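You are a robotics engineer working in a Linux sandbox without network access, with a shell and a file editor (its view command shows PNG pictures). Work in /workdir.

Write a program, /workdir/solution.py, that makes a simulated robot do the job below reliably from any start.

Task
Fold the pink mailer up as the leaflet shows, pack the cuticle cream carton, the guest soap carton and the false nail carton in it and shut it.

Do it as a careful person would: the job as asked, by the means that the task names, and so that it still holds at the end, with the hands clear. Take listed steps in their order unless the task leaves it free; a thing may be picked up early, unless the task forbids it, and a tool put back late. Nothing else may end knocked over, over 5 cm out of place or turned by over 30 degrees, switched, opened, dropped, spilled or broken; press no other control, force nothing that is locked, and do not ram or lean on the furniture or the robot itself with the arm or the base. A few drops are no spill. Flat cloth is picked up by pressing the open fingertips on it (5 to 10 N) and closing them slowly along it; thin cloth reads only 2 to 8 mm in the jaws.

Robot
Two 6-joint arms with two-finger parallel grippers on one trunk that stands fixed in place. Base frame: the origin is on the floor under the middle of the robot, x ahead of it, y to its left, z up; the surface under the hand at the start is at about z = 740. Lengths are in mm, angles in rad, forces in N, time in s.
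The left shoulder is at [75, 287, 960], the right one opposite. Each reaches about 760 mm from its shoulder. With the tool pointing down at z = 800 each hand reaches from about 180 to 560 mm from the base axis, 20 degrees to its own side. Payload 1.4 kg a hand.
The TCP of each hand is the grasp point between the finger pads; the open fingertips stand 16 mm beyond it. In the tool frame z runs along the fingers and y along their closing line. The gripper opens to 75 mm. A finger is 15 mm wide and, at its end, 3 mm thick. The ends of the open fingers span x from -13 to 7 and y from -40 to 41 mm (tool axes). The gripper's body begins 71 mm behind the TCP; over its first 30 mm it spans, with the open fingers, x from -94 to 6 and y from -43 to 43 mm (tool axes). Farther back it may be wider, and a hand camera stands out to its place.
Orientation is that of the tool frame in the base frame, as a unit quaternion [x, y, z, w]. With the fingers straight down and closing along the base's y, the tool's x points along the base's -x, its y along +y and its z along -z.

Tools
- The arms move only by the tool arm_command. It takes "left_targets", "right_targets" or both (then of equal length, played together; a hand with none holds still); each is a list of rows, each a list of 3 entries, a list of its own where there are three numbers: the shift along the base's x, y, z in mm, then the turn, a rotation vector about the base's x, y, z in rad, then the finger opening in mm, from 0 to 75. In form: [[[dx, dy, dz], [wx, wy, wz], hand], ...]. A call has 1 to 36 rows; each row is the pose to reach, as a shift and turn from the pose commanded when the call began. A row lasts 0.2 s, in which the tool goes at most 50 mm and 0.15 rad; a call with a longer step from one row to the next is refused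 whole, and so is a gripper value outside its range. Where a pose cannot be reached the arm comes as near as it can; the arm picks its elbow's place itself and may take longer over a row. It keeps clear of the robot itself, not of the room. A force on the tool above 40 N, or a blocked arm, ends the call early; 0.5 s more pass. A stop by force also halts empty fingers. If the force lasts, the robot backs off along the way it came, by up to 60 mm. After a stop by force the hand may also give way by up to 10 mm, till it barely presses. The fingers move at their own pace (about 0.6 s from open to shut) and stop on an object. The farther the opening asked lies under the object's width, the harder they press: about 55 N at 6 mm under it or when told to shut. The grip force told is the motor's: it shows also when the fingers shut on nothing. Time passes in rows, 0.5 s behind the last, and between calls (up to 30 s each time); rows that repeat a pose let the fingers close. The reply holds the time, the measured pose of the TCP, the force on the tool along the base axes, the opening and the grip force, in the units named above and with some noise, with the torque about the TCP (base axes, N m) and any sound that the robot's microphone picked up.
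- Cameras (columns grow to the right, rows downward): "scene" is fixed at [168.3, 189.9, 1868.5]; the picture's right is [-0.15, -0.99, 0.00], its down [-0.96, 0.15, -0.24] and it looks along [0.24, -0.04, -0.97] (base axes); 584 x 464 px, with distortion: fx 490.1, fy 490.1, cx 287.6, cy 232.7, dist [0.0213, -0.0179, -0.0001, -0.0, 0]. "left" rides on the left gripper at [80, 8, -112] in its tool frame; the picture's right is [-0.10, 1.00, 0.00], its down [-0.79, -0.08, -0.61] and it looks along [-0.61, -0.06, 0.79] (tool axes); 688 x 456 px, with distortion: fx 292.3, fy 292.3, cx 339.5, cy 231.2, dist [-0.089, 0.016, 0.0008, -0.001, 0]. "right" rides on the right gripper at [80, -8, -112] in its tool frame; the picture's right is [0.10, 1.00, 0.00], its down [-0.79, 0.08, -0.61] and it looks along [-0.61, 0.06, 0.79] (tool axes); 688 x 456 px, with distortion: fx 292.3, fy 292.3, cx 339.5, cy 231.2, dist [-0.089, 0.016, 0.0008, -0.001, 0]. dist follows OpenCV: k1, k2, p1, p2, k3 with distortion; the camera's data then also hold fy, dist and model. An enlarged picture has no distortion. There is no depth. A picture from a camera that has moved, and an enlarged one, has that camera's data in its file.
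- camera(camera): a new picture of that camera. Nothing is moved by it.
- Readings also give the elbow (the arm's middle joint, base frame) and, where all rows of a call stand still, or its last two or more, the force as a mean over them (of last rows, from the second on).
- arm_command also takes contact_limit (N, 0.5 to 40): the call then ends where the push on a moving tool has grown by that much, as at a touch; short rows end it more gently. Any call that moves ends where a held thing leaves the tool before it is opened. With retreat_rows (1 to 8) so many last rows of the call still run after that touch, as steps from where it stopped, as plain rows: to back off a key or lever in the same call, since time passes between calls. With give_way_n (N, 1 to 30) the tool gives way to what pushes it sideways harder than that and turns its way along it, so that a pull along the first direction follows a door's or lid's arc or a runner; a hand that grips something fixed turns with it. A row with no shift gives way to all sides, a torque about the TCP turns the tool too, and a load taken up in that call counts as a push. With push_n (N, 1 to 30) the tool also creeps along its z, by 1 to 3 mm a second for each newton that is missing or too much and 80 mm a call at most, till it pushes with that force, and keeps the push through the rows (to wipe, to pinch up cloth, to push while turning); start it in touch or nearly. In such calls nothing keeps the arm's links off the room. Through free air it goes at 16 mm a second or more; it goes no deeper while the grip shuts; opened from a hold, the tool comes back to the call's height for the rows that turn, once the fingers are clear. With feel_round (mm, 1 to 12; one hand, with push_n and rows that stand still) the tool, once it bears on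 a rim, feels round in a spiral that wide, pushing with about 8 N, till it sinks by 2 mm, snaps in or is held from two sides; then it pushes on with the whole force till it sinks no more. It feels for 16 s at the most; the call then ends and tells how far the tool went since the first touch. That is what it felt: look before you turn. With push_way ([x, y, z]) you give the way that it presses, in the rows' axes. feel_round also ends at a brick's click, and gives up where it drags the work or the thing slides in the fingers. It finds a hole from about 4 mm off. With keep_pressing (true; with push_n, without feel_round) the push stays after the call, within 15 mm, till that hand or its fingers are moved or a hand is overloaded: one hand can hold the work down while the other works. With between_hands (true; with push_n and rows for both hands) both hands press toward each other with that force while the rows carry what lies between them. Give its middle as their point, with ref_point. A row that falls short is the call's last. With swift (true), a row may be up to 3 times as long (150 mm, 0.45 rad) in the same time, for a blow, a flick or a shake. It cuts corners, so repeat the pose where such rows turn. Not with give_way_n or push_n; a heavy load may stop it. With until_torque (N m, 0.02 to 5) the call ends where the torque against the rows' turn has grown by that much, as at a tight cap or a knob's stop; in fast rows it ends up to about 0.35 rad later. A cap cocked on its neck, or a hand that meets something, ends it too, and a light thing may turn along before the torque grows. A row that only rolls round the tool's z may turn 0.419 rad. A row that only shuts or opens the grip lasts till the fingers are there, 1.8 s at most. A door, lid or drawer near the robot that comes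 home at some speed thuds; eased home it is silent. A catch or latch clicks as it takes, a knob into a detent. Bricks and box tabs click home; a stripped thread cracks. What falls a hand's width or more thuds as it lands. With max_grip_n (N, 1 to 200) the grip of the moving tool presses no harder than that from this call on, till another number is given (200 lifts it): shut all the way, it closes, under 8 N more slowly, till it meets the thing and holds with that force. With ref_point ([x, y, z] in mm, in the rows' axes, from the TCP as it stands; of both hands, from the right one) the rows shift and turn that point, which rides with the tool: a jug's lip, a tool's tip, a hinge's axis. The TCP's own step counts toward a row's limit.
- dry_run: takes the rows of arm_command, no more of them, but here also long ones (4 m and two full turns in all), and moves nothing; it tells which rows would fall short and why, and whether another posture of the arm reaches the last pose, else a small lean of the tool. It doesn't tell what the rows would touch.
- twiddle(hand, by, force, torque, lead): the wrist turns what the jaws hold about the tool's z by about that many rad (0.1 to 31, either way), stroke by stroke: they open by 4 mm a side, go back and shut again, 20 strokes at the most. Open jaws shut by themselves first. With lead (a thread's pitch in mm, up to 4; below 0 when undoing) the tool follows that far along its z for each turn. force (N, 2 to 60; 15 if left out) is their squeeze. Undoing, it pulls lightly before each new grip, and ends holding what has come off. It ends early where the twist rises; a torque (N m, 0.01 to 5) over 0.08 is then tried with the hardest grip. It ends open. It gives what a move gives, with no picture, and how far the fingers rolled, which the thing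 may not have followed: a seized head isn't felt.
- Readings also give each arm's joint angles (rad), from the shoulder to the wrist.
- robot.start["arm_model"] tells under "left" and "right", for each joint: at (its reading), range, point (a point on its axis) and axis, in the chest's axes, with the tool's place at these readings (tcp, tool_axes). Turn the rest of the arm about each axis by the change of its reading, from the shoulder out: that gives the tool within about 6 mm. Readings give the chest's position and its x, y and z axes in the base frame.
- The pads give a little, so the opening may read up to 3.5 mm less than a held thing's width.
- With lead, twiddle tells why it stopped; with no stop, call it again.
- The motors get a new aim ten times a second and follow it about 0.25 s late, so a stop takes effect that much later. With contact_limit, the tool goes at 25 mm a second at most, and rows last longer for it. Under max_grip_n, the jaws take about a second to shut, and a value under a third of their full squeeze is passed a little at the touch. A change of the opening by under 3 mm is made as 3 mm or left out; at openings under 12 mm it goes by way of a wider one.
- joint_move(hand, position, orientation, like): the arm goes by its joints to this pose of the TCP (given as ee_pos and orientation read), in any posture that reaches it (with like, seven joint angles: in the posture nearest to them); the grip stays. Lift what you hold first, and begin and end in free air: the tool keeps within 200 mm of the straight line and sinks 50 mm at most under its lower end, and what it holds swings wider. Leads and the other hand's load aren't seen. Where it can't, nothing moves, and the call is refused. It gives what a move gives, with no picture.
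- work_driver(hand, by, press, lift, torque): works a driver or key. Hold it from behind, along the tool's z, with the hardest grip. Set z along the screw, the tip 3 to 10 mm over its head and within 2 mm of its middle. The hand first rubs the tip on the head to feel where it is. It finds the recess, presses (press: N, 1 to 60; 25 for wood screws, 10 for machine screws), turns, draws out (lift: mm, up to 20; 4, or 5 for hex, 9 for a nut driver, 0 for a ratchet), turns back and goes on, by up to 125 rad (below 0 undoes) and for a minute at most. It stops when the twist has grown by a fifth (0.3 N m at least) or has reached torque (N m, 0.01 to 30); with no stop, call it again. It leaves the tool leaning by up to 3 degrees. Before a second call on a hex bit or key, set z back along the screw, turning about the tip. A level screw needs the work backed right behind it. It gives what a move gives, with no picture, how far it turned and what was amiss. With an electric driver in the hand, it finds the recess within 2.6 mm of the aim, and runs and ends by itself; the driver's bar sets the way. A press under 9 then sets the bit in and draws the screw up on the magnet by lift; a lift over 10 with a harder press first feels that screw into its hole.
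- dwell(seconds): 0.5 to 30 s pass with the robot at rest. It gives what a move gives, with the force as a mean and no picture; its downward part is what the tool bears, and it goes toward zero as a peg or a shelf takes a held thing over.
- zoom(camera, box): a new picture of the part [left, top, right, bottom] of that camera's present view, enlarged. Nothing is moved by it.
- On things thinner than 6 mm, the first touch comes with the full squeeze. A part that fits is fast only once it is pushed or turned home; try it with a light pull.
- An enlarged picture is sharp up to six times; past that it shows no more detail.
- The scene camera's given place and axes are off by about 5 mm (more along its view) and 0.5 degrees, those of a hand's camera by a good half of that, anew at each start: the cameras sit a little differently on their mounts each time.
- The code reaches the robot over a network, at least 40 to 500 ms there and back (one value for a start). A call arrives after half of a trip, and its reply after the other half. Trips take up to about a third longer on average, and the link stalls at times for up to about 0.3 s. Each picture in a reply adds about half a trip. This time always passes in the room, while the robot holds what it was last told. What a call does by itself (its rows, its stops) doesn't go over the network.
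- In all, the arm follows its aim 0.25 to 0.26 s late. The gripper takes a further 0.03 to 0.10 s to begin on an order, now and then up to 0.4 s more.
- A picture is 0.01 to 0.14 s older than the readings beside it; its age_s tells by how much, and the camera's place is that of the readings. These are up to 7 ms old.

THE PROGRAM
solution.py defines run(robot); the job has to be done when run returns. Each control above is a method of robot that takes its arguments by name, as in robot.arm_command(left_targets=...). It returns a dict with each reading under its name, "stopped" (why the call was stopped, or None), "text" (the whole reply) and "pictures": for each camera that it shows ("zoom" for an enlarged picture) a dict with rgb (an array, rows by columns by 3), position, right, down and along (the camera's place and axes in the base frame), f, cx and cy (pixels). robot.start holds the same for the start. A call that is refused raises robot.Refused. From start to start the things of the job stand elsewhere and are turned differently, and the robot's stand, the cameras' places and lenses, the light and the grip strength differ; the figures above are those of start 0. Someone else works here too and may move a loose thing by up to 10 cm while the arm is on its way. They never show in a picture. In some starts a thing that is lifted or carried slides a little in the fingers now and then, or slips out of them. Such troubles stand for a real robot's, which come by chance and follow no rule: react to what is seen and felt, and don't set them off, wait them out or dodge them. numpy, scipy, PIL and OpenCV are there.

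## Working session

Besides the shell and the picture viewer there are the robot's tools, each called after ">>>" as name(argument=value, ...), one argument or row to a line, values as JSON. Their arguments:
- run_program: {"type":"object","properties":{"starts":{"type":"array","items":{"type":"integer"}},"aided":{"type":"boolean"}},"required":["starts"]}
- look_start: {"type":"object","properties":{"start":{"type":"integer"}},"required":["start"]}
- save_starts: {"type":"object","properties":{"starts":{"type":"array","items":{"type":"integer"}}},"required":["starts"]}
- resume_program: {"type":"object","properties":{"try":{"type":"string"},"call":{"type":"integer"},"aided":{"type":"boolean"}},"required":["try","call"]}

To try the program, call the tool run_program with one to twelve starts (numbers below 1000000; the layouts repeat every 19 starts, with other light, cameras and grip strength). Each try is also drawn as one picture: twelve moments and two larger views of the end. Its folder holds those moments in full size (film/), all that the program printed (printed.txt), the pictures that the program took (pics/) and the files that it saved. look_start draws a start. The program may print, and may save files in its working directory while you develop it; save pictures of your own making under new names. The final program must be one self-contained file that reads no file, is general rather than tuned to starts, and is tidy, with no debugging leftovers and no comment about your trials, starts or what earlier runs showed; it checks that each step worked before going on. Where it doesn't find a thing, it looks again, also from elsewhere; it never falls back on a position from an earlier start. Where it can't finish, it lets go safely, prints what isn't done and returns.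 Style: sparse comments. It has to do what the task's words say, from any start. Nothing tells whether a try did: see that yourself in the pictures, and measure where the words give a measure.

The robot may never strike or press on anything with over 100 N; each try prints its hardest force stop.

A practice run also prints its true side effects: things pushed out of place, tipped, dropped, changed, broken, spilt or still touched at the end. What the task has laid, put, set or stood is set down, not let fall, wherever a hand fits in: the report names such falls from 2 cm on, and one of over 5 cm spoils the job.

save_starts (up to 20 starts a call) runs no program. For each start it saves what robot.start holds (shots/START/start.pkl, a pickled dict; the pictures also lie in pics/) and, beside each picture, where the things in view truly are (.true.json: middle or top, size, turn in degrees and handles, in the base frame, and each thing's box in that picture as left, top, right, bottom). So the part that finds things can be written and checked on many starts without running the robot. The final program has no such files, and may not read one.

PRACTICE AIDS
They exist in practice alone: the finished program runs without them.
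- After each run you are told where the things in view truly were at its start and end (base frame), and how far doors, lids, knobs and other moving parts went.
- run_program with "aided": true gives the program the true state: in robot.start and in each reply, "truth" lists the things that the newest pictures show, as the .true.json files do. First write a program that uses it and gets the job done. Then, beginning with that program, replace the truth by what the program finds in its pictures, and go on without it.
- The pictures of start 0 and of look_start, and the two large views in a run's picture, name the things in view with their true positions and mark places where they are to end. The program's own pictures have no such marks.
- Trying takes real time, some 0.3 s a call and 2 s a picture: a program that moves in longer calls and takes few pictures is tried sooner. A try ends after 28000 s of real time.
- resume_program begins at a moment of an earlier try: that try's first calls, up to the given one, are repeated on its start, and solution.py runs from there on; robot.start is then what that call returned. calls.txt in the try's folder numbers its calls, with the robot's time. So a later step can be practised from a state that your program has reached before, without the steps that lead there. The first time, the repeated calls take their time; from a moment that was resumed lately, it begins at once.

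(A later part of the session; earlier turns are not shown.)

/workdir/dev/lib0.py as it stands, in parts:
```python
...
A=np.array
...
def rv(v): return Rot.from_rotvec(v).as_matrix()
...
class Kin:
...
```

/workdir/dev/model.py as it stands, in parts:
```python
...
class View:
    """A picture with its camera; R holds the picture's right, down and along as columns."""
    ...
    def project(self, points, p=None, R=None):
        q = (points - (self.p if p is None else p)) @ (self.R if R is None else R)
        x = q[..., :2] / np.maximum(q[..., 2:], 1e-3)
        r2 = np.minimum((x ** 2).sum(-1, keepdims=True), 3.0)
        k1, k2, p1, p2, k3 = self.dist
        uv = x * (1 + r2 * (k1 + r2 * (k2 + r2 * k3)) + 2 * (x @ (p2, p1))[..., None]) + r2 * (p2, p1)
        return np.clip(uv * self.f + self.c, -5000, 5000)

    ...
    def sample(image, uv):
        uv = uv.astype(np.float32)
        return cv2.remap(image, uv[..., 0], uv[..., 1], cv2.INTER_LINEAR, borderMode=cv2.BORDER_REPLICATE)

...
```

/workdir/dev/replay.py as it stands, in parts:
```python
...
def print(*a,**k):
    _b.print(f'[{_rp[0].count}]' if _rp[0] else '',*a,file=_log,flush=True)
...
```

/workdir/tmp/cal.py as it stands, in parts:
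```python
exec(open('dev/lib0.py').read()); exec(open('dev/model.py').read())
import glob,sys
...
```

View /workdir/tmp/a.png

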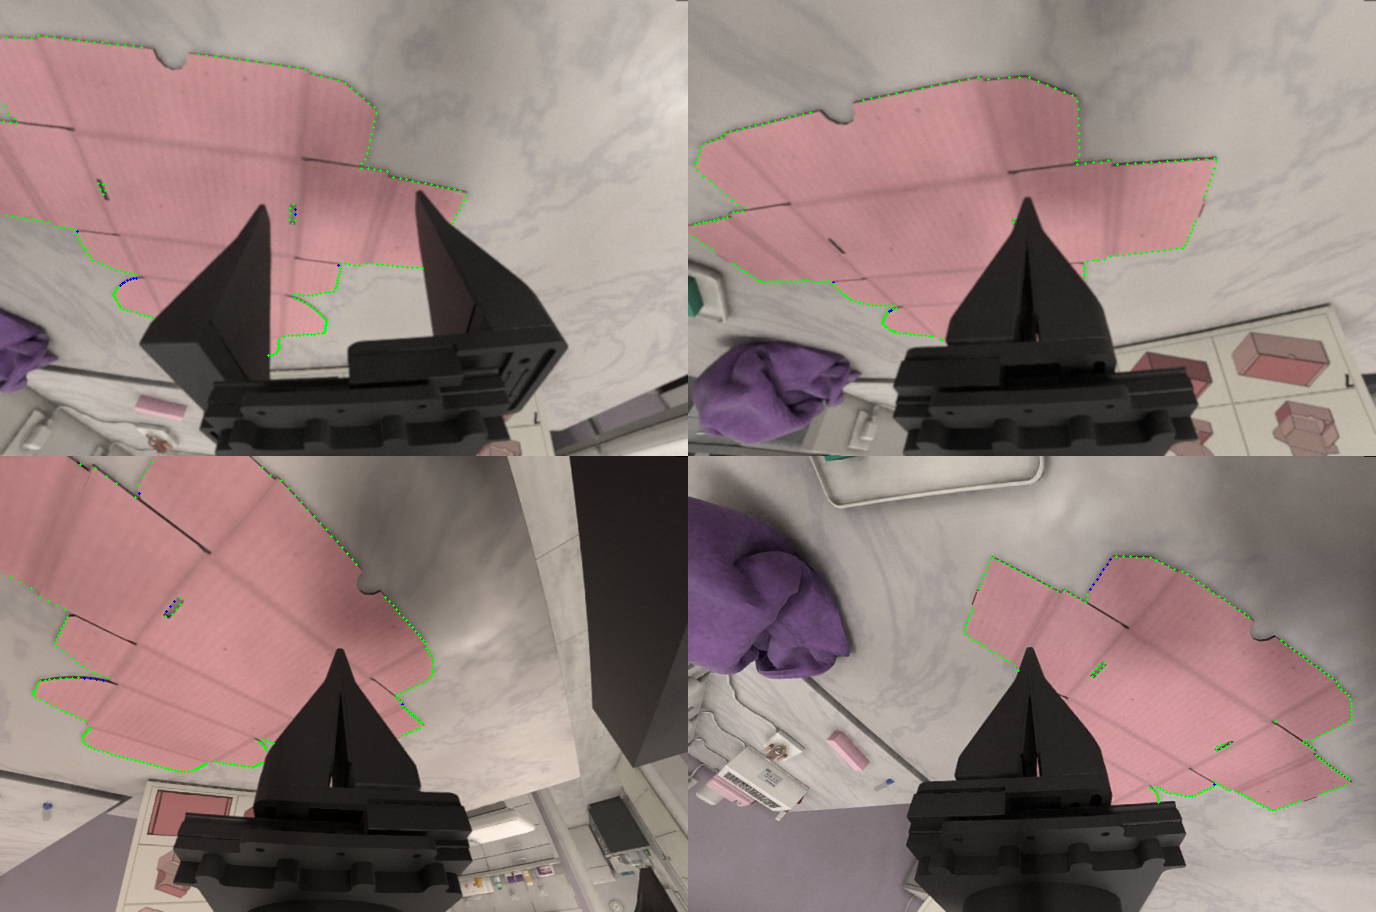

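```bash
cd /workdir; cat > tmp/cal2.py <<'EOF'
exec(open('dev/lib0.py').read())
from scipy.optimize import least_squares
D=pickle.load(open('tmp/cal.pkl','rb'))
np.set_printoptions(precision=2)
def grav(K,q):
    p,R,P,W=K.fk(q)
    ms=[(1,(P[1]+P[2])/2,1.4),(2,(P[2]+P[3])/2,1.0),(3,(P[3]+P[4])/2,.45),(4,P[5],.4),(5,p+R@[-40,0,-95],.6)]
    return A([sum(np.cross(c-P[j],[0,0,-9.81*m])@W[j] for k,c,m in ms if k>=j) for j in range(6)])/1000
for run in ('start0','start16'):
  st=pickle.load(open(f'shots/{run[5:]}/start.pkl','rb'))
  for h in ('left','right'):
    K=Kin(st['arm_model'][h]); S=[v for k,v in D.items() if run+'/' in k and v['h']==h]
    Q=A([A(s['last'][h+'_joint angles'])[[0,1,3,4,5,6]] for s in S]); G=A([grav(K,q) for q in Q])
    dirn=np.sign(np.diff(np.r_[Q[:1],Q],axis=0))
    FK=[K.fk(q) for q in Q]
    def res(x,mode):
        o=[]
        for s,q,g,d,fk in zip(S,Q,G,dirn,FK):
            dq=x[:6].copy()
            if 'g' in mode: dq=dq+x[12:18]*g
            if 'b' in mode: dq=dq+x[18:24]*d
            if 's' in mode: dq=dq+x[24:30]*np.tanh(g/0.05)
            if 'k' in mode: dq=dq+x[30:36]*(q-Q.mean(0))
            p,R,_,_=K.fk(q+np.radians(dq)); dR=R@fk[1].T
            cp=p+dR@(s['p0']-fk[0])+R@x[6:9]; cR=dR@s['R0']@rv(np.radians(x[9:12]))
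            if 'B' in mode: M=rv(np.radians(x[36:39])); cp=M@(cp-[380,200,740])+[380,200,740]+x[39:42]; cR=M@cR
            w=Rot.from_matrix(cR@s['R'].T).as_rotvec(); tp=fk[0]
            o.append(np.r_[cp-s['p']+np.cross(w,tp-s['p0']),np.degrees(w)*3])
        return A(o)
    for mode in ('','g','gb','gs','gk','gB','gbsB'):
        r=least_squares(lambda x:np.r_[res(x,mode).ravel(),x*0.1],np.zeros(42),loss='soft_l1',max_nfev=15)
        e=res(r.x,mode); print(run,h,mode.ljust(5),'pos rms',np.sqrt((e[:,:3]**2).mean(0)),'rot',np.sqrt((e[:,3:]**2).mean(0))/3)
        if mode=='gbsB': print('    off',r.x[:6],'cam',r.x[6:12],'\n    g',r.x[12:18],'b',r.x[18:24],'s',r.x[24:30],'B',r.x[36:])
EOF
time python3 tmp/cal2.py
```

```text
start0 left       pos rms [0.85 1.78 0.95] rot [0.15 0.13 0.14]
start0 left g     pos rms [0.8  1.73 0.94] rot [0.15 0.1  0.14]
start0 left gb    pos rms [0.78 1.35 0.9 ] rot [0.15 0.08 0.14]
start0 left gs    pos rms [0.75 1.66 0.93] rot [0.16 0.09 0.13]
start0 left gk    pos rms [0.52 1.19 0.91] rot [0.17 0.11 0.21]
start0 left gB    pos rms [0.44 0.65 0.4 ] rot [0.12 0.14 0.12]
start0 left gbsB  pos rms [0.43 0.43 0.32] rot [0.1  0.11 0.1 ]
    off [-0.76 -0.45  0.37 -0.82 -0.91  0.58] cam [-1.64 -0.34  1.69  0.24 -0.07 -0.05] 
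    g [ 0.    0.08 -0.02  0.21  1.09  0.02] b [-0.12 -0.06 -0.07 -0.05 -0.06 -0.04] s [ 0.   -0.45  0.37  1.8   0.03  0.36] B [ 0.19 -0.82 -0.5   7.96 -1.8  -0.56]
start0 right       pos rms [1.13 2.46 1.73] rot [0.34 0.24 0.19]
start0 right g     pos rms [1.05 2.34 1.26] rot [0.37 0.21 0.19]
start0 right gb    pos rms [0.75 2.19 1.02] rot [0.4  0.2  0.15]
start0 right gs    pos rms [1.01 2.33 1.23] rot [0.39 0.21 0.18]
start0 right gk    pos rms [0.77 1.92 1.3 ] rot [0.35 0.22 0.21]
start0 right gB    pos rms [1.   1.01 0.75] rot [0.26 0.12 0.13]
start0 right gbsB  pos rms [0.77 0.97 0.58] rot [0.26 0.13 0.1 ]
    off [-1.43  0.4  -0.11  1.58  0.33  3.46] cam [-2.15  0.74 -0.82  0.05 -0.02  0.32] 
    g [ 0.    0.03  0.13  0.02 -0.07  0.01] b [-0.08 -0.14 -0.11 -0.04 -0.09 -0.06] s [-0.    0.4  -0.11  1.44  0.15  0.17] B [ 0.43 -1.15  1.44  4.92  9.51  6.4 ]
start16 left       pos rms [1.6  3.26 1.62] rot [0.18 0.2  0.16]
start16 left g     pos rms [0.88 3.29 1.16] rot [0.25 0.2  0.16]
start16 left gb    pos rms [0.92 2.81 1.2 ] rot [0.25 0.22 0.16]
start16 left gs    pos rms [0.9  3.28 1.15] rot [0.25 0.2  0.16]
start16 left gk    pos rms [0.81 2.58 1.24] rot [0.23 0.23 0.28]
start16 left gB    pos rms [0.65 0.87 0.36] rot [0.16 0.11 0.15]
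start16 left gbsB  pos rms [0.62 0.65 0.3 ] rot [0.13 0.1  0.11]
    off [-0.54 -0.3   0.77  0.52  0.58  3.71] cam [ 0.58 -2.97 -4.94 -0.12  0.58 -1.21] 
    g [-0.    0.04  0.05  0.41  0.33  0.01] b [-0.12 -0.07 -0.04  0.   -0.11 -0.07] s [-0.   -0.3   0.77  1.52 -0.01  0.  ] B [ 0.14 -0.64 -0.44 16.33 -2.67  3.98]
start16 right       pos rms [1.16 1.55 0.84] rot [0.17 0.15 0.16]
start16 right g     pos rms [0.81 1.61 0.66] rot [0.14 0.16 0.16]
start16 right gb    pos rms [0.75 1.01 0.66] rot [0.12 0.17 0.13]
start16 right gs    pos rms [0.77 1.57 0.65] rot [0.16 0.16 0.16]
start16 right gk    pos rms [0.92 1.35 0.58] rot [0.13 0.16 0.18]
start16 right gB    pos rms [0.68 1.03 0.44] rot [0.12 0.14 0.15]
start16 right gbsB  pos rms [0.44 0.75 0.4 ] rot [0.09 0.13 0.12]
    off [-1.1   0.46 -1.4   4.59 -1.48 -0.8 ] cam [ 0.47 -0.18 -1.38 -0.23  0.49 -0.41] 
    g [-0.   -0.01  0.24  0.35  1.14 -0.01] b [-0.1  -0.03 -0.   -0.07 -0.16 -0.12] s [ 0.    0.46 -1.4  -1.79 -0.14  0.06] B [-0.24 -0.51  0.67  1.15  1.45 -4.9 ]
real	0m54.191s
user	1m29.316s
sys	0m0.052s
```

```bash
cd /workdir
cat > tmp/maps.py <<'EOF'
exec(open('dev/lib0.py').read()); exec(open('dev/model.py').read())
ims=[]
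for s in range(19):
    st=pickle.load(open(f'shots/{s}/start.pkl','rb')); V=View(st['pictures']['scene'])
    X,Y=np.meshgrid(np.arange(850,50,-3.),np.arange(720,-420,-3.),indexing='ij')
    im=V.sample(st['pictures']['scene']['rgb'],V.project(np.stack([X,Y,X*0+740],-1)))[:,:,::-1].copy()
    for x in (200,400,600): cv2.line(im,(0,(850-x)//3),(999,(850-x)//3),(0,160,0),1)
    for y in (0,300,600): cv2.line(im,((720-y)//3,0),((720-y)//3,999),(0,160,0),1)
    cv2.putText(im,str(s),(4,20),0,0.7,(0,0,255),2); ims.append(im)
ims.append(im*0)
cv2.imwrite('tmp/a.png',np.vstack([np.hstack(ims[i:i+5]) for i in range(0,20,5)]))
EOF
python3 tmp/maps.py
```

```text
(no output)
```

View /workdir/tmp/a.png

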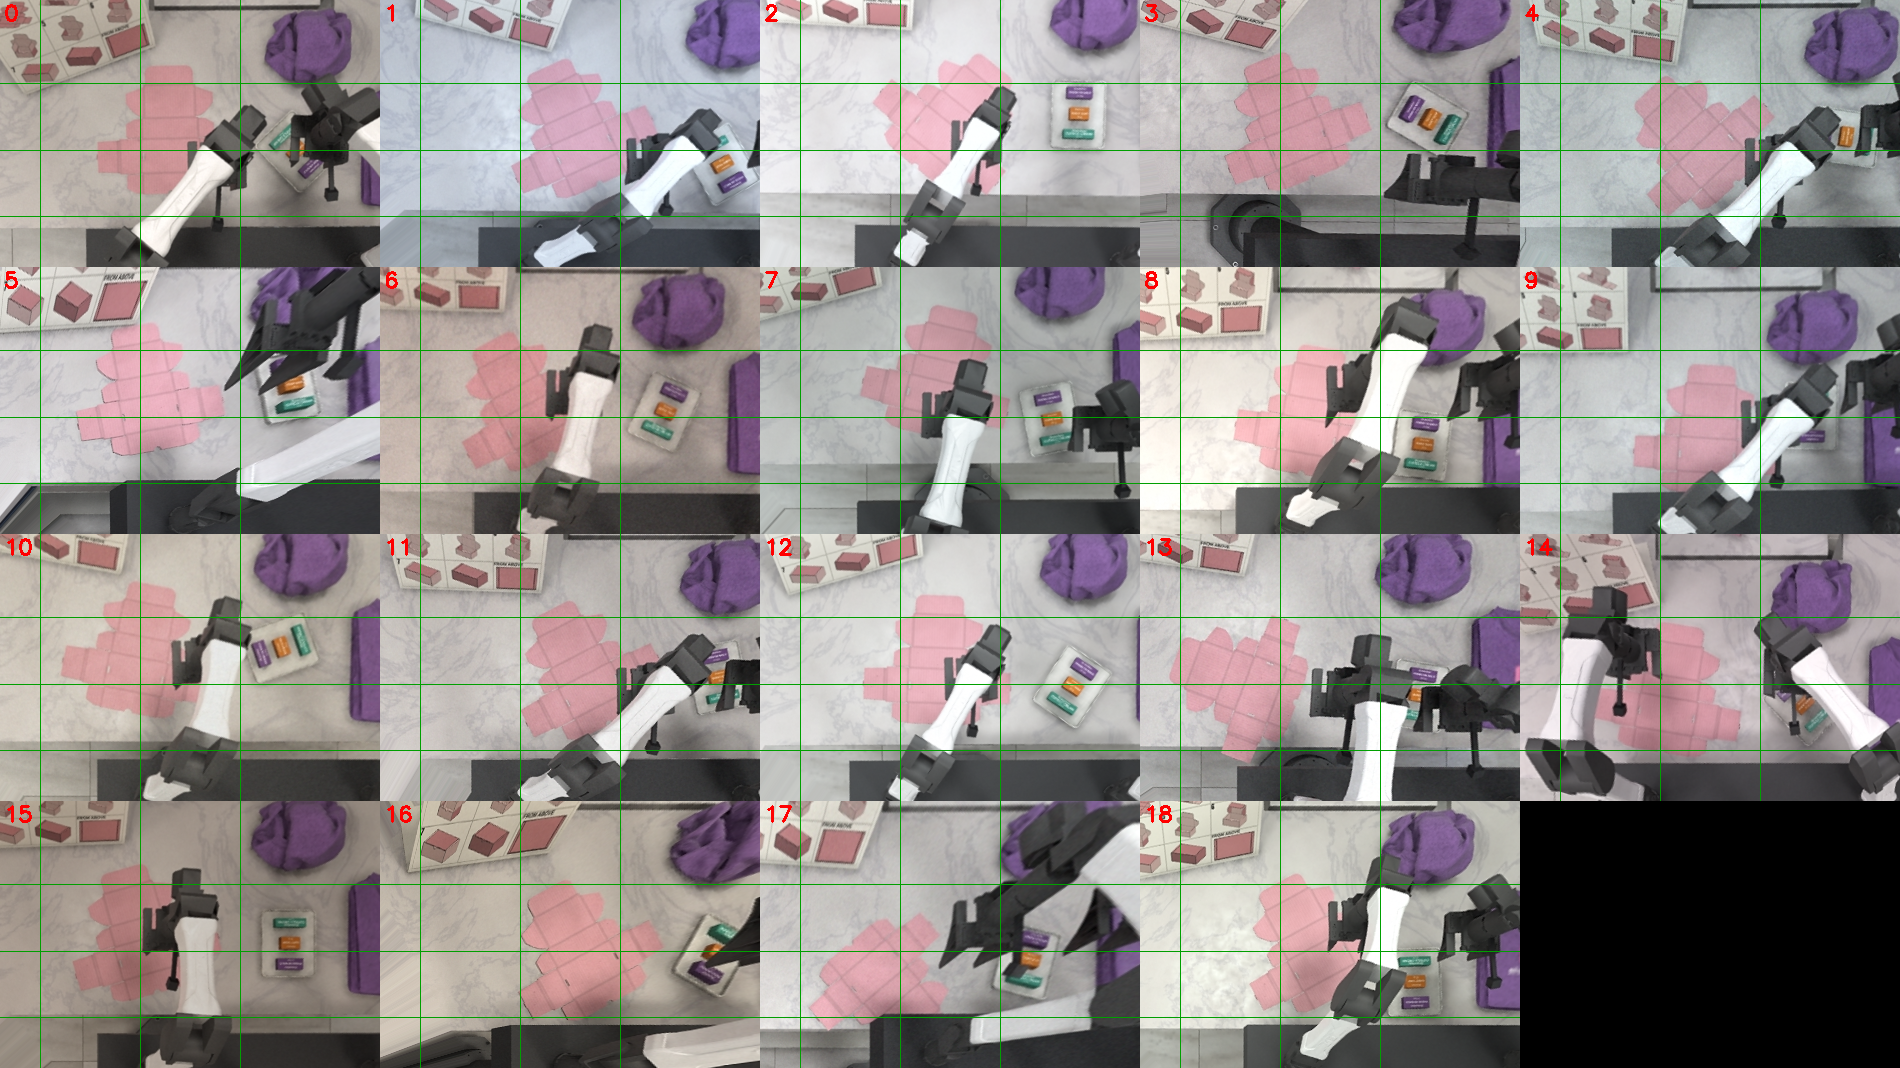

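```bash
cd /workdir && ls && ls dev tmp runs
```

```text
dev
pics
runs
shots
solution.py
start0
tmp
dev:
e1.py
e2.py
e3.py
e4.py
lib0.py
mk.sh
model.py
mont.py
replay.py

runs:
002_start0
003_start0
004_start0
005_start0
006_start0
007_start0
008_start0
009_start0
010_start0
010_start16

tmp:
a.png
cal.pkl
cal.py
cal2.py
geo.py
k1.py
maps.py
rect.py
sc0.png
sc1.png
sc2.png
sc3.png
```

```bash
cd /workdir && cat dev/lib0.py && cat dev/model.py && cat dev/replay.py && cat dev/mk.sh && cat dev/mont.py
```

```text
import json, pickle, time
import numpy as np, cv2
from scipy.spatial.transform import Rotation as Rot
np.set_printoptions(precision=1,suppress=True,linewidth=200)
A=np.array
def unit(v): v=A(v,float); return v/np.linalg.norm(v)
def rv(v): return Rot.from_rotvec(v).as_matrix()
def rz(d): return rv([0,0,np.radians(d)])
def frame(z,y):
    z=unit(z); y=A(y,float); y=unit(y-z*(y@z)); return np.c_[np.cross(y,z),y,z]
DOWN=frame([0,0,-1],[0,1,0])
class Bot:
    def __init__(s,robot):
        s.r=robot; s.last=robot.start; s.n=0; s.T={}
        s.cmd={h:s.pose(h) for h in ('left','right')}
        s.grip={h:s.last[h+'_opening'] for h in ('left','right')}
        s.K={h:Kin(m) for h,m in (robot.start.get('arm_model') or pickle.load(open('/workdir/shots/0/start.pkl','rb'))['arm_model']).items()}
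        s.truth(robot.start)
    def pose(s,h): return A(s.last[h+'_ee_pos'],float),Rot.from_quat(s.last[h+'_orientation']).as_matrix()
    def truth(s,r):
        s.fresh=[]
        for t in r.get('truth') or []:
            if 'top' not in t:
                n=t['name'].replace('pink mailer ',''); s.T[n]=t; s.fresh.append(n)
    def angles(s):
        m=s.T.get('pink mailer',{})
        return f"{m.get('centre')} yaw {m.get('yaw')} tilt {m.get('tilt')} | "+' '.join(''.join(w[0] for w in n.split())+'=%.0f'%s.T[n]['now'] for n in sorted(s.fresh) if abs(s.T[n].get('now',0))>=0.5)
    def rows(s,h,way,v,w):
        p,R=s.cmd[h]; g=s.grip[h]; out=[]
        for q,Q,gq in way:
            q=p if q is None else A(q,float); Q=R if Q is None else Q; gq=g if gq is None else gq
            d=Rot.from_matrix(Q@R.T).as_rotvec()
            n=int(max(1,np.ceil(np.linalg.norm(q-p)/v),np.ceil(np.linalg.norm(d)/w)))
            for i in range(1,n+1): out.append((p+(q-p)*i/n,rv(d*i/n)@R,gq))
            p,R,g=q,Q,gq
        return out
    def go(s,left=None,right=None,v=40,w=0.13,**kw):
        P={h:s.rows(h,x,v,w) for h,x in (('left',left),('right',right)) if x}
        n=max(map(len,P.values()))
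        for h in P: P[h]+= [P[h][-1]]*(n-len(P[h]))
        for h in P:
            q=A(s.last[h+'_joint angles'])[[0,1,3,4,5,6]]; mm=9
            for i,(p,R,g) in enumerate(P[h]):
                m,q=s.K[h].margin(p,R,q)
                if m<0: raise RuntimeError(f'{h} row {i}/{n} unreachable {p} q={np.round(q,2).tolist()}')
        for k in range(0,n,36):
            a={}
            for h in P:
                p0,R0=s.cmd[h]
                a[h+'_targets']=[[(p-p0).tolist(),Rot.from_matrix(R@R0.T).as_rotvec().tolist(),float(g)] for p,R,g in P[h][k:k+36]]
            r=s.r.arm_command(**a,**kw); s.last=r; s.truth(r)
            for h in P:
                p,R,g=P[h][k:k+36][-1]; s.cmd[h]=(p,R); s.grip[h]=g
            extra=[l for l in r['text'].split('\n') if not l.startswith(('left_','right_','time_s','chest','left joints','right joints'))]
            if extra: print('   !!',extra)
            if r['stopped'] or any('out of reach' in l for l in extra):
                print('   STOP',r['stopped'])
                for h in P: s.cmd[h]=s.pose(h)
                break
        return r
    def show(s,tag='',hs=('left','right')):
        for h in hs:
            p,R=s.pose(h); e=np.degrees(Rot.from_matrix(R@s.cmd[h][1].T).as_rotvec())
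            print(tag,h[0],'p',p,'err',p-s.cmd[h][0],'rot',e,'F',s.last[h+'_contact_force'],'g',s.last[h+'_opening'])
    def pic(s,cam,name=None,box=None):
        r=s.r.zoom(camera=cam,box=box) if box else s.r.camera(camera=cam)
        p=r['pictures']['zoom' if box else cam]; s.truth(r)
        if name:
            cv2.imwrite(name+'.png',np.ascontiguousarray(p['rgb'][:,:,::-1]))
            pickle.dump(dict(pic=p,last={k:v for k,v in s.last.items() if k!='pictures'},T=dict(s.T),fresh=s.fresh),open(name+'.pkl','wb'))
        return p
    def zoomat(s,P,rad,name=None):
        c=s.r.start['pictures']['scene'] if 'scene' in s.r.start.get('pictures',{}) else s.scene
        d=A(P,float)-c['position']; z=d@c['along']; u=c['cx']+c['f']*(d@c['right'])/z; v=c['cy']+c['f']*(d@c['down'])/z; k=c['f']*rad/z
        return s.pic('scene',name,[int(max(0,u-k*1.26)),int(max(0,v-k)),int(min(584,u+k*1.26)),int(min(464,v+k))])
class Box:
    def __init__(s,c,yaw): s.c=A([c[0],c[1],740.]); s.R=rz(yaw+90)
    def p(s,x,y,z): return s.c+s.R@A([x,y,z],float)
TIP=A([0,0,16.])
def tcp(tip,R,off=TIP): return A(tip,float)-R@A(off,float)
def tilt(az,t,roll=0):
    # tool leaning t degrees toward azimuth az; roll 0: camera underneath/behind
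    return rz(az)@rv([0,-np.radians(t),0])@DOWN@rz(roll)
class Kin:
    def __init__(s,m,chest=(0,0,960)):
        k=[0,1,3,4,5,6]
        s.at=A(m['at'])[k]; s.rng=A(m['range'])[k]; s.pt=A(m['point'])[k]+A(chest); s.ax=A([unit(a) for a in A(m['axis'])[k]])
        s.tcp=A(m['tcp'])+A(chest); s.R0=Rot.from_matrix(A(m['tool_axes']).T).as_matrix()
        s.K=[A([[0,-a[2],a[1]],[a[2],0,-a[0]],[-a[1],a[0],0]]) for a in s.ax]
    def fk(s,q):
        R=np.eye(3); t=np.zeros(3); P=[]; W=[]
        for i in range(6):
            P.append(R@s.pt[i]+t); W.append(R@s.ax[i]); d=q[i]-s.at[i]
            Q=np.eye(3)+np.sin(d)*s.K[i]+(1-np.cos(d))*s.K[i]@s.K[i]
            t=t+R@(s.pt[i]-Q@s.pt[i]); R=R@Q
        return R@s.tcp+t,R@s.R0,A(P),A(W)
    def ik(s,p,R,q=None,it=40,lim=False):
        q=A(s.at if q is None else q,float)
        for _ in range(it):
            p1,R1,P,W=s.fk(q); e=np.r_[(p-p1)/200,Rot.from_matrix(R@R1.T).as_rotvec()]
            if np.linalg.norm(e)<1e-4: break
            J=np.c_[np.cross(W,p1-P)/200,W].T
            d=J.T@np.linalg.solve(J@J.T+1e-4*np.eye(6),e); q=q+d*min(1,0.4/np.abs(d).max())
            if lim: q=np.clip(q,s.rng[:,0],s.rng[:,1])
        return q,np.linalg.norm(e)
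    def margin(s,p,R,q=None):
        q,e=s.ik(p,R,q)
        return (-1. if e>1e-3 else min((q-s.rng[:,0]).min(),(s.rng[:,1]-q).min())),q
def touch(b,goals,step=2.0,n=10,F=3):
    # goals {hand: None}; lower until z error shows contact
    z0={}
    act=set(goals)
    for i in range(n):
        a={h:[(b.cmd[h][0]-[0,0,step],None,None)] for h in act}
        zb={h:b.pose(h)[0][2] for h in act}
        b.go(**a)
        for h in list(act):
            if b.last[h+'_contact_force'][2]>goals[h] and zb[h]-b.pose(h)[0][2]<step*0.6: act.discard(h)
        if not act: break
def tipw(b,h,off): p,R=b.pose(h); return p+R@A(off,float)
TABLE = 740.0
BOARD = 2.8


def _blank():
    """The panels as they lie flat: x runs toward the lid, y to the left."""
    def mirrored(half):
        return half + [(x, -y) for x, y in half[::-1]]

    out = [('floor', None, None, None, mirrored([(-51.5, 88.3), (51.5, 88.3)]), ()),
           ('front', 'floor', (-51.5, 0), (0, 1), mirrored([(-113.6, 85), (-51.5, 85)]), (3,)),
           ('back', 'floor', (51.5, 0), (0, -1), mirrored([(51.5, 85), (114.7, 85)]), ()),
           ('lid', 'back', (114.7, 0), (0, -1), mirrored([(114.7, 77), (214.2, 77)]), ()),
           ('flap', 'lid', (214.2, 0), (0, -1),
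            mirrored([(214.2, 71.8), (250, 71.8), (257, 70), (263, 66), (268, 59), (270.5, 50)]),
            range(11))]
    ear = [(54.5, 85), (53.5, 127.5), (57.5, 131), (96, 131), (110.4, 105.7), (112, 85)]
    wing = [(117.5, 77), (119.5, 86), (123.5, 95), (132, 107.5), (144, 119), (159.5, 130),
            (187.5, 130), (207.5, 77)]
    for s, side in ((1, 'L'), (-1, 'R')):
        for name, parent, hinge, outline, free in (
                ('fear', 'front', 85, [(-x, y) for x, y in ear], range(5)),
                ('bear', 'back', 85, ear, range(5)),
                ('wing', 'lid', 77, wing, range(7)),
                ('outer', 'floor', 88.3, [(-52.5, 88.3), (-52.5, 151.4), (52.5, 151.4), (52.5, 88.3)], (0, 2)),
                ('top', 'outer' + side, 151.4, [(-48.6, 151.4), (-48.6, 158), (48.6, 158), (48.6, 151.4)], (0, 2)),
                ('inner', 'top' + side, 158, [(-48.5, 158), (-45.3, 218.4), (45.3, 218.4), (48.5, 158)], range(3))):
            out.append((name + side, parent, (0, s * hinge), (s, 0), [(x, s * y) for x, y in outline], free))
    return out


class Blank:
    """The mailer as stiff panels on hinges."""

    def __init__(self):
        panels = _blank()
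        self.names = [p[0] for p in panels]
        self.index = {n: i for i, n in enumerate(self.names)}
        self.parent = [self.index.get(p[1]) for p in panels]
        self.pivot = np.array([[*(p[2] or (0, 0)), 0] for p in panels], float)
        self.axis = np.array([[*(p[3] or (0, 0)), 0] for p in panels], float)
        self.outline = [np.array(p[4], float) for p in panels]
        self.chain = np.zeros((len(panels), len(panels)), bool)
        self.borders = []
        points = []
        for i, poly in enumerate(self.outline):
            j = i
            while j:
                self.chain[i, j] = True
                j = self.parent[j]
            step = np.roll(poly, -1, 0) - poly
            normal = step[:, ::-1] * (1, -1) / np.linalg.norm(step, axis=1)[:, None]
            normal *= np.sign(((poly - poly.mean(0)) * normal).sum(1))[:, None]
            self.borders.append((normal, (poly * normal).sum(1)))
            for k in panels[i][5]:
                n = max(1, round(np.linalg.norm(step[k]) / 5))
                for t in (np.arange(n) + 0.5) / n:
                    p = poly[k] + t * step[k]
                    notch = self.names[i] == 'front' and abs(p[1]) < 15
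                    tab = self.names[i].startswith('inner') and abs(p[0]) < 12
                    if not notch and not tab:
                        points.append((i, *p, 0, *normal[k], 0))
        for s in (1, -1):
            for x in (-6, 0, 6):
                points += [(0, x, s * 78.7, 0, 0, s, 0), (0, x, s * 84, 0, 0, -s, 0)]
            points += [(0, 10.5, s * 81.3, 0, -1, 0, 0), (0, -10.5, s * 81.3, 0, 1, 0, 0)]
        points = np.array(points, float)
        self.owner, self.points, self.outward = points[:, 0].astype(int), points[:, 1:4], points[:, 4:]

    def frames(self, place, angles):
        """Rotation and shift of each panel from flat coordinates to the base frame."""
        turns = Rot.from_rotvec(self.axis * np.radians(angles)[:, None]).as_matrix()
        R = np.empty_like(turns)
        t = np.empty((len(turns), 3))
        R[0], t[0] = rz(place[2]), (place[0], place[1], TABLE + BOARD / 2)
        for i, j in enumerate(self.parent[1:], 1):
            R[i] = R[j] @ turns[i]
            t[i] = t[j] + (R[j] - R[i]) @ self.pivot[i]
        return R, t

    def hits(self, R, t, eye, points, grow=0.0):
        """For each panel and point, the share of the way from eye to point where the sight line crosses it."""
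        out = np.full((len(R), len(points)), np.inf)
        for i, (normal, offset) in enumerate(self.borders):
            e, d = (eye - t[i]) @ R[i], (points - eye) @ R[i]
            k = -e[2] / np.where(abs(d[:, 2]) < 1e-9, 1e-9, d[:, 2])
            inside = ((e[:2] + k[:, None] * d[:, :2]) @ normal.T - offset).max(1) < grow
            out[i] = np.where(inside & (k > 0), k, np.inf)
        return out


BLANK = Blank()


class View:
    """A picture with its camera; R holds the picture's right, down and along as columns."""

    def __init__(self, picture):
        self.rgb = np.asarray(picture['rgb'], np.float32)
        self.p = np.array(picture['position'], float)
        self.R = Rot.from_matrix(np.array([picture[k] for k in ('right', 'down', 'along')], float).T).as_matrix()
        self.f = np.array([picture['f'], picture.get('fy', picture['f'])], float)
        self.c = np.array([picture['cx'], picture['cy']], float)
        self.dist = np.array(picture.get('dist', np.zeros(5)), float)
        self.size = np.array(self.rgb.shape[1::-1])
        light = self.rgb.sum(2)
        bright = light > np.percentile(light, 40)
        tint = self.rgb[bright] / light[bright, None]
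        grey = np.median(tint[tint[:, 0] - tint[:, 1] <= np.percentile(tint[:, 0] - tint[:, 1], 30)], axis=0)
        self.rgb = self.rgb / (3 * grey).astype(np.float32)
        self.light = self.rgb.mean(2)
        self.white = np.percentile(self.light, 85)
        self.red = self.rgb[..., 0] - self.rgb[..., 1]

    def project(self, points, p=None, R=None):
        q = (points - (self.p if p is None else p)) @ (self.R if R is None else R)
        x = q[..., :2] / np.maximum(q[..., 2:], 1e-3)
        r2 = np.minimum((x ** 2).sum(-1, keepdims=True), 3.0)
        k1, k2, p1, p2, k3 = self.dist
        uv = x * (1 + r2 * (k1 + r2 * (k2 + r2 * k3)) + 2 * (x @ (p2, p1))[..., None]) + r2 * (p2, p1)
        return np.clip(uv * self.f + self.c, -5000, 5000)

    def inside(self, uv, border=2):
        return ((uv > border) & (uv < self.size - 1 - border)).all(-1)

    @staticmethod
    def sample(image, uv):
        uv = uv.astype(np.float32)
        return cv2.remap(image, uv[..., 0], uv[..., 1], cv2.INTER_LINEAR, borderMode=cv2.BORDER_REPLICATE)

    def rim(self, R, t):
        """The visible points of the cut edges, with their outward directions in the picture."""
        own = BLANK.owner
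        points = np.einsum('nij,nj->ni', R[own], BLANK.points) + t[own]
        outward, normal = np.einsum('nij,nj->ni', R[own], BLANK.outward), R[own, :, 2]
        sight = self.p - points
        reach = np.linalg.norm(sight, axis=1)
        facing = (sight * normal).sum(1) / reach
        points = points + normal * (np.sign(facing) * BOARD / 2)[:, None]
        uv = self.project(points)
        along = self.project(points + np.cross(normal, outward)) - uv
        across = along[:, ::-1] * (1, -1) / (np.linalg.norm(along, axis=1)[:, None] + 1e-9)
        across *= np.sign(((self.project(points + outward) - uv) * across).sum(1))[:, None]
        k = BLANK.hits(R, t, self.p, points - outward, 1.0)
        k[own, np.arange(len(own))] = np.inf
        seen = ((1 - k.min(0)) * reach < 1.0) & (abs(facing) > 0.12) & self.inside(uv, 3)
        seen &= (-sight @ self.R[:, 2] > 0.5 * reach) & (points[:, 2] > TABLE + 0.5)
        return own[seen], points[seen], uv[seen], across[seen]

    def edges(self, uv, across, span):
        """How far outward the nearest step from pink to not pink lies; nan where there is none."""
        s = np.arange(-span - 2, span + 2.01, 0.5)
        line = uv[:, None] + across[:, None] * s[:, None]
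        side = across[:, None, ::-1] * (1, -1)
        red = sum(self.sample(self.red, line + d * side) for d in (-1.5, 0, 1.5)) / 3
        light = self.sample(self.light, line)
        fall = red[:, 2:-6] + red[:, 1:-7] - red[:, 6:-2] - red[:, 7:-1]
        inner, outer = red[:, :-8] / (light[:, :-8] + 5), red[:, 8:] / (light[:, 8:] + 5)
        peak = (fall >= np.roll(fall, 1, 1)) & (fall > np.roll(fall, -1, 1))
        peak &= (inner > 0.2) & (fall > 0.5 * red[:, :-8]) & (outer < 0.8 * inner)
        peak &= (light[:, 8:] > 0.5 * light[:, :-8]) & (light[:, :-8] > 0.25 * self.white) & self.inside(line[:, 4:-4])
        peak[:, [0, -1]] = False
        s = s[4:-4]
        j = np.where(peak, abs(s), np.inf).argmin(1).clip(1, len(s) - 2)
        n = np.arange(len(j))
        a, b, c = fall[n, j - 1], fall[n, j], fall[n, j + 1]
        return np.where(peak[n, j], s[j] + 0.25 * (a - c) / np.minimum(a - 2 * b + c, -1e-6), np.nan)
import pickle as _pk, os as _os
class Replay:
    def __init__(s,robot,src=None,n=0):
        s._r=robot; s.Refused=robot.Refused; s._old=[]; s._n=n; s.count=0; s.start=robot.start
        if src:
            with open(f'/workdir/runs/{src}/replies.pkl','rb') as f:
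                s.start=_pk.load(f)
                while len(s._old)<n: s._old.append(_pk.load(f))
        s._f=open('replies.pkl','wb'); _pk.dump(dict(s.start),s._f)
    @property
    def live(s): return s.count>=s._n
    def __getattr__(s,name):
        def call(**kw):
            if s.count<s._n:
                nm,k,r=s._old[s.count]
                assert nm==name,(s.count,nm,name)
            else: r=getattr(s._r,name)(**kw); k=kw
            s.count+=1; _pk.dump((name,k,dict(r)),s._f); s._f.flush()
            return r
        return call
import builtins as _b
_log=open('log.txt','w'); _rp=[None]
def print(*a,**k):
    _b.print(f'[{_rp[0].count}]' if _rp[0] else '',*a,file=_log,flush=True)
_run=run
def run(robot):
    _rp[0]=Replay(robot,*RESUME)
    _run(_rp[0])
#!/bin/bash
# mk.sh exp [run call]
cd /workdir; cat dev/lib0.py dev/$1.py dev/replay.py > solution.py
if [ -n "$2" ]; then echo "RESUME=('$2',$3)" >> solution.py; else echo "RESUME=()" >> solution.py; fi
import sys,cv2,numpy as np,glob,os
# usage: mont.py dir cols width names...
d=sys.argv[1]; cols=int(sys.argv[2]); W=int(sys.argv[3]); fs=[]
for n in sys.argv[4:]: fs+=sorted(glob.glob(os.path.join(d,n+'.png')))
ims=[]
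for f in fs:
    im=cv2.imread(f); H=int(W*0.73); k=min(W/im.shape[1],H/im.shape[0]); im=cv2.resize(im,None,fx=k,fy=k,interpolation=cv2.INTER_AREA if k<1 else cv2.INTER_CUBIC)
    o=np.zeros((H,W,3),np.uint8); o[:im.shape[0],:im.shape[1]]=im[:H,:W]; cv2.putText(o,os.path.basename(f)[:-4],(4,16),0,0.55,(0,255,0),2); ims.append(o)
while len(ims)%cols: ims.append(ims[0]*0)
cv2.imwrite('/workdir/tmp/a.png',np.vstack([np.hstack(ims[i:i+cols]) for i in range(0,len(ims),cols)]))
```

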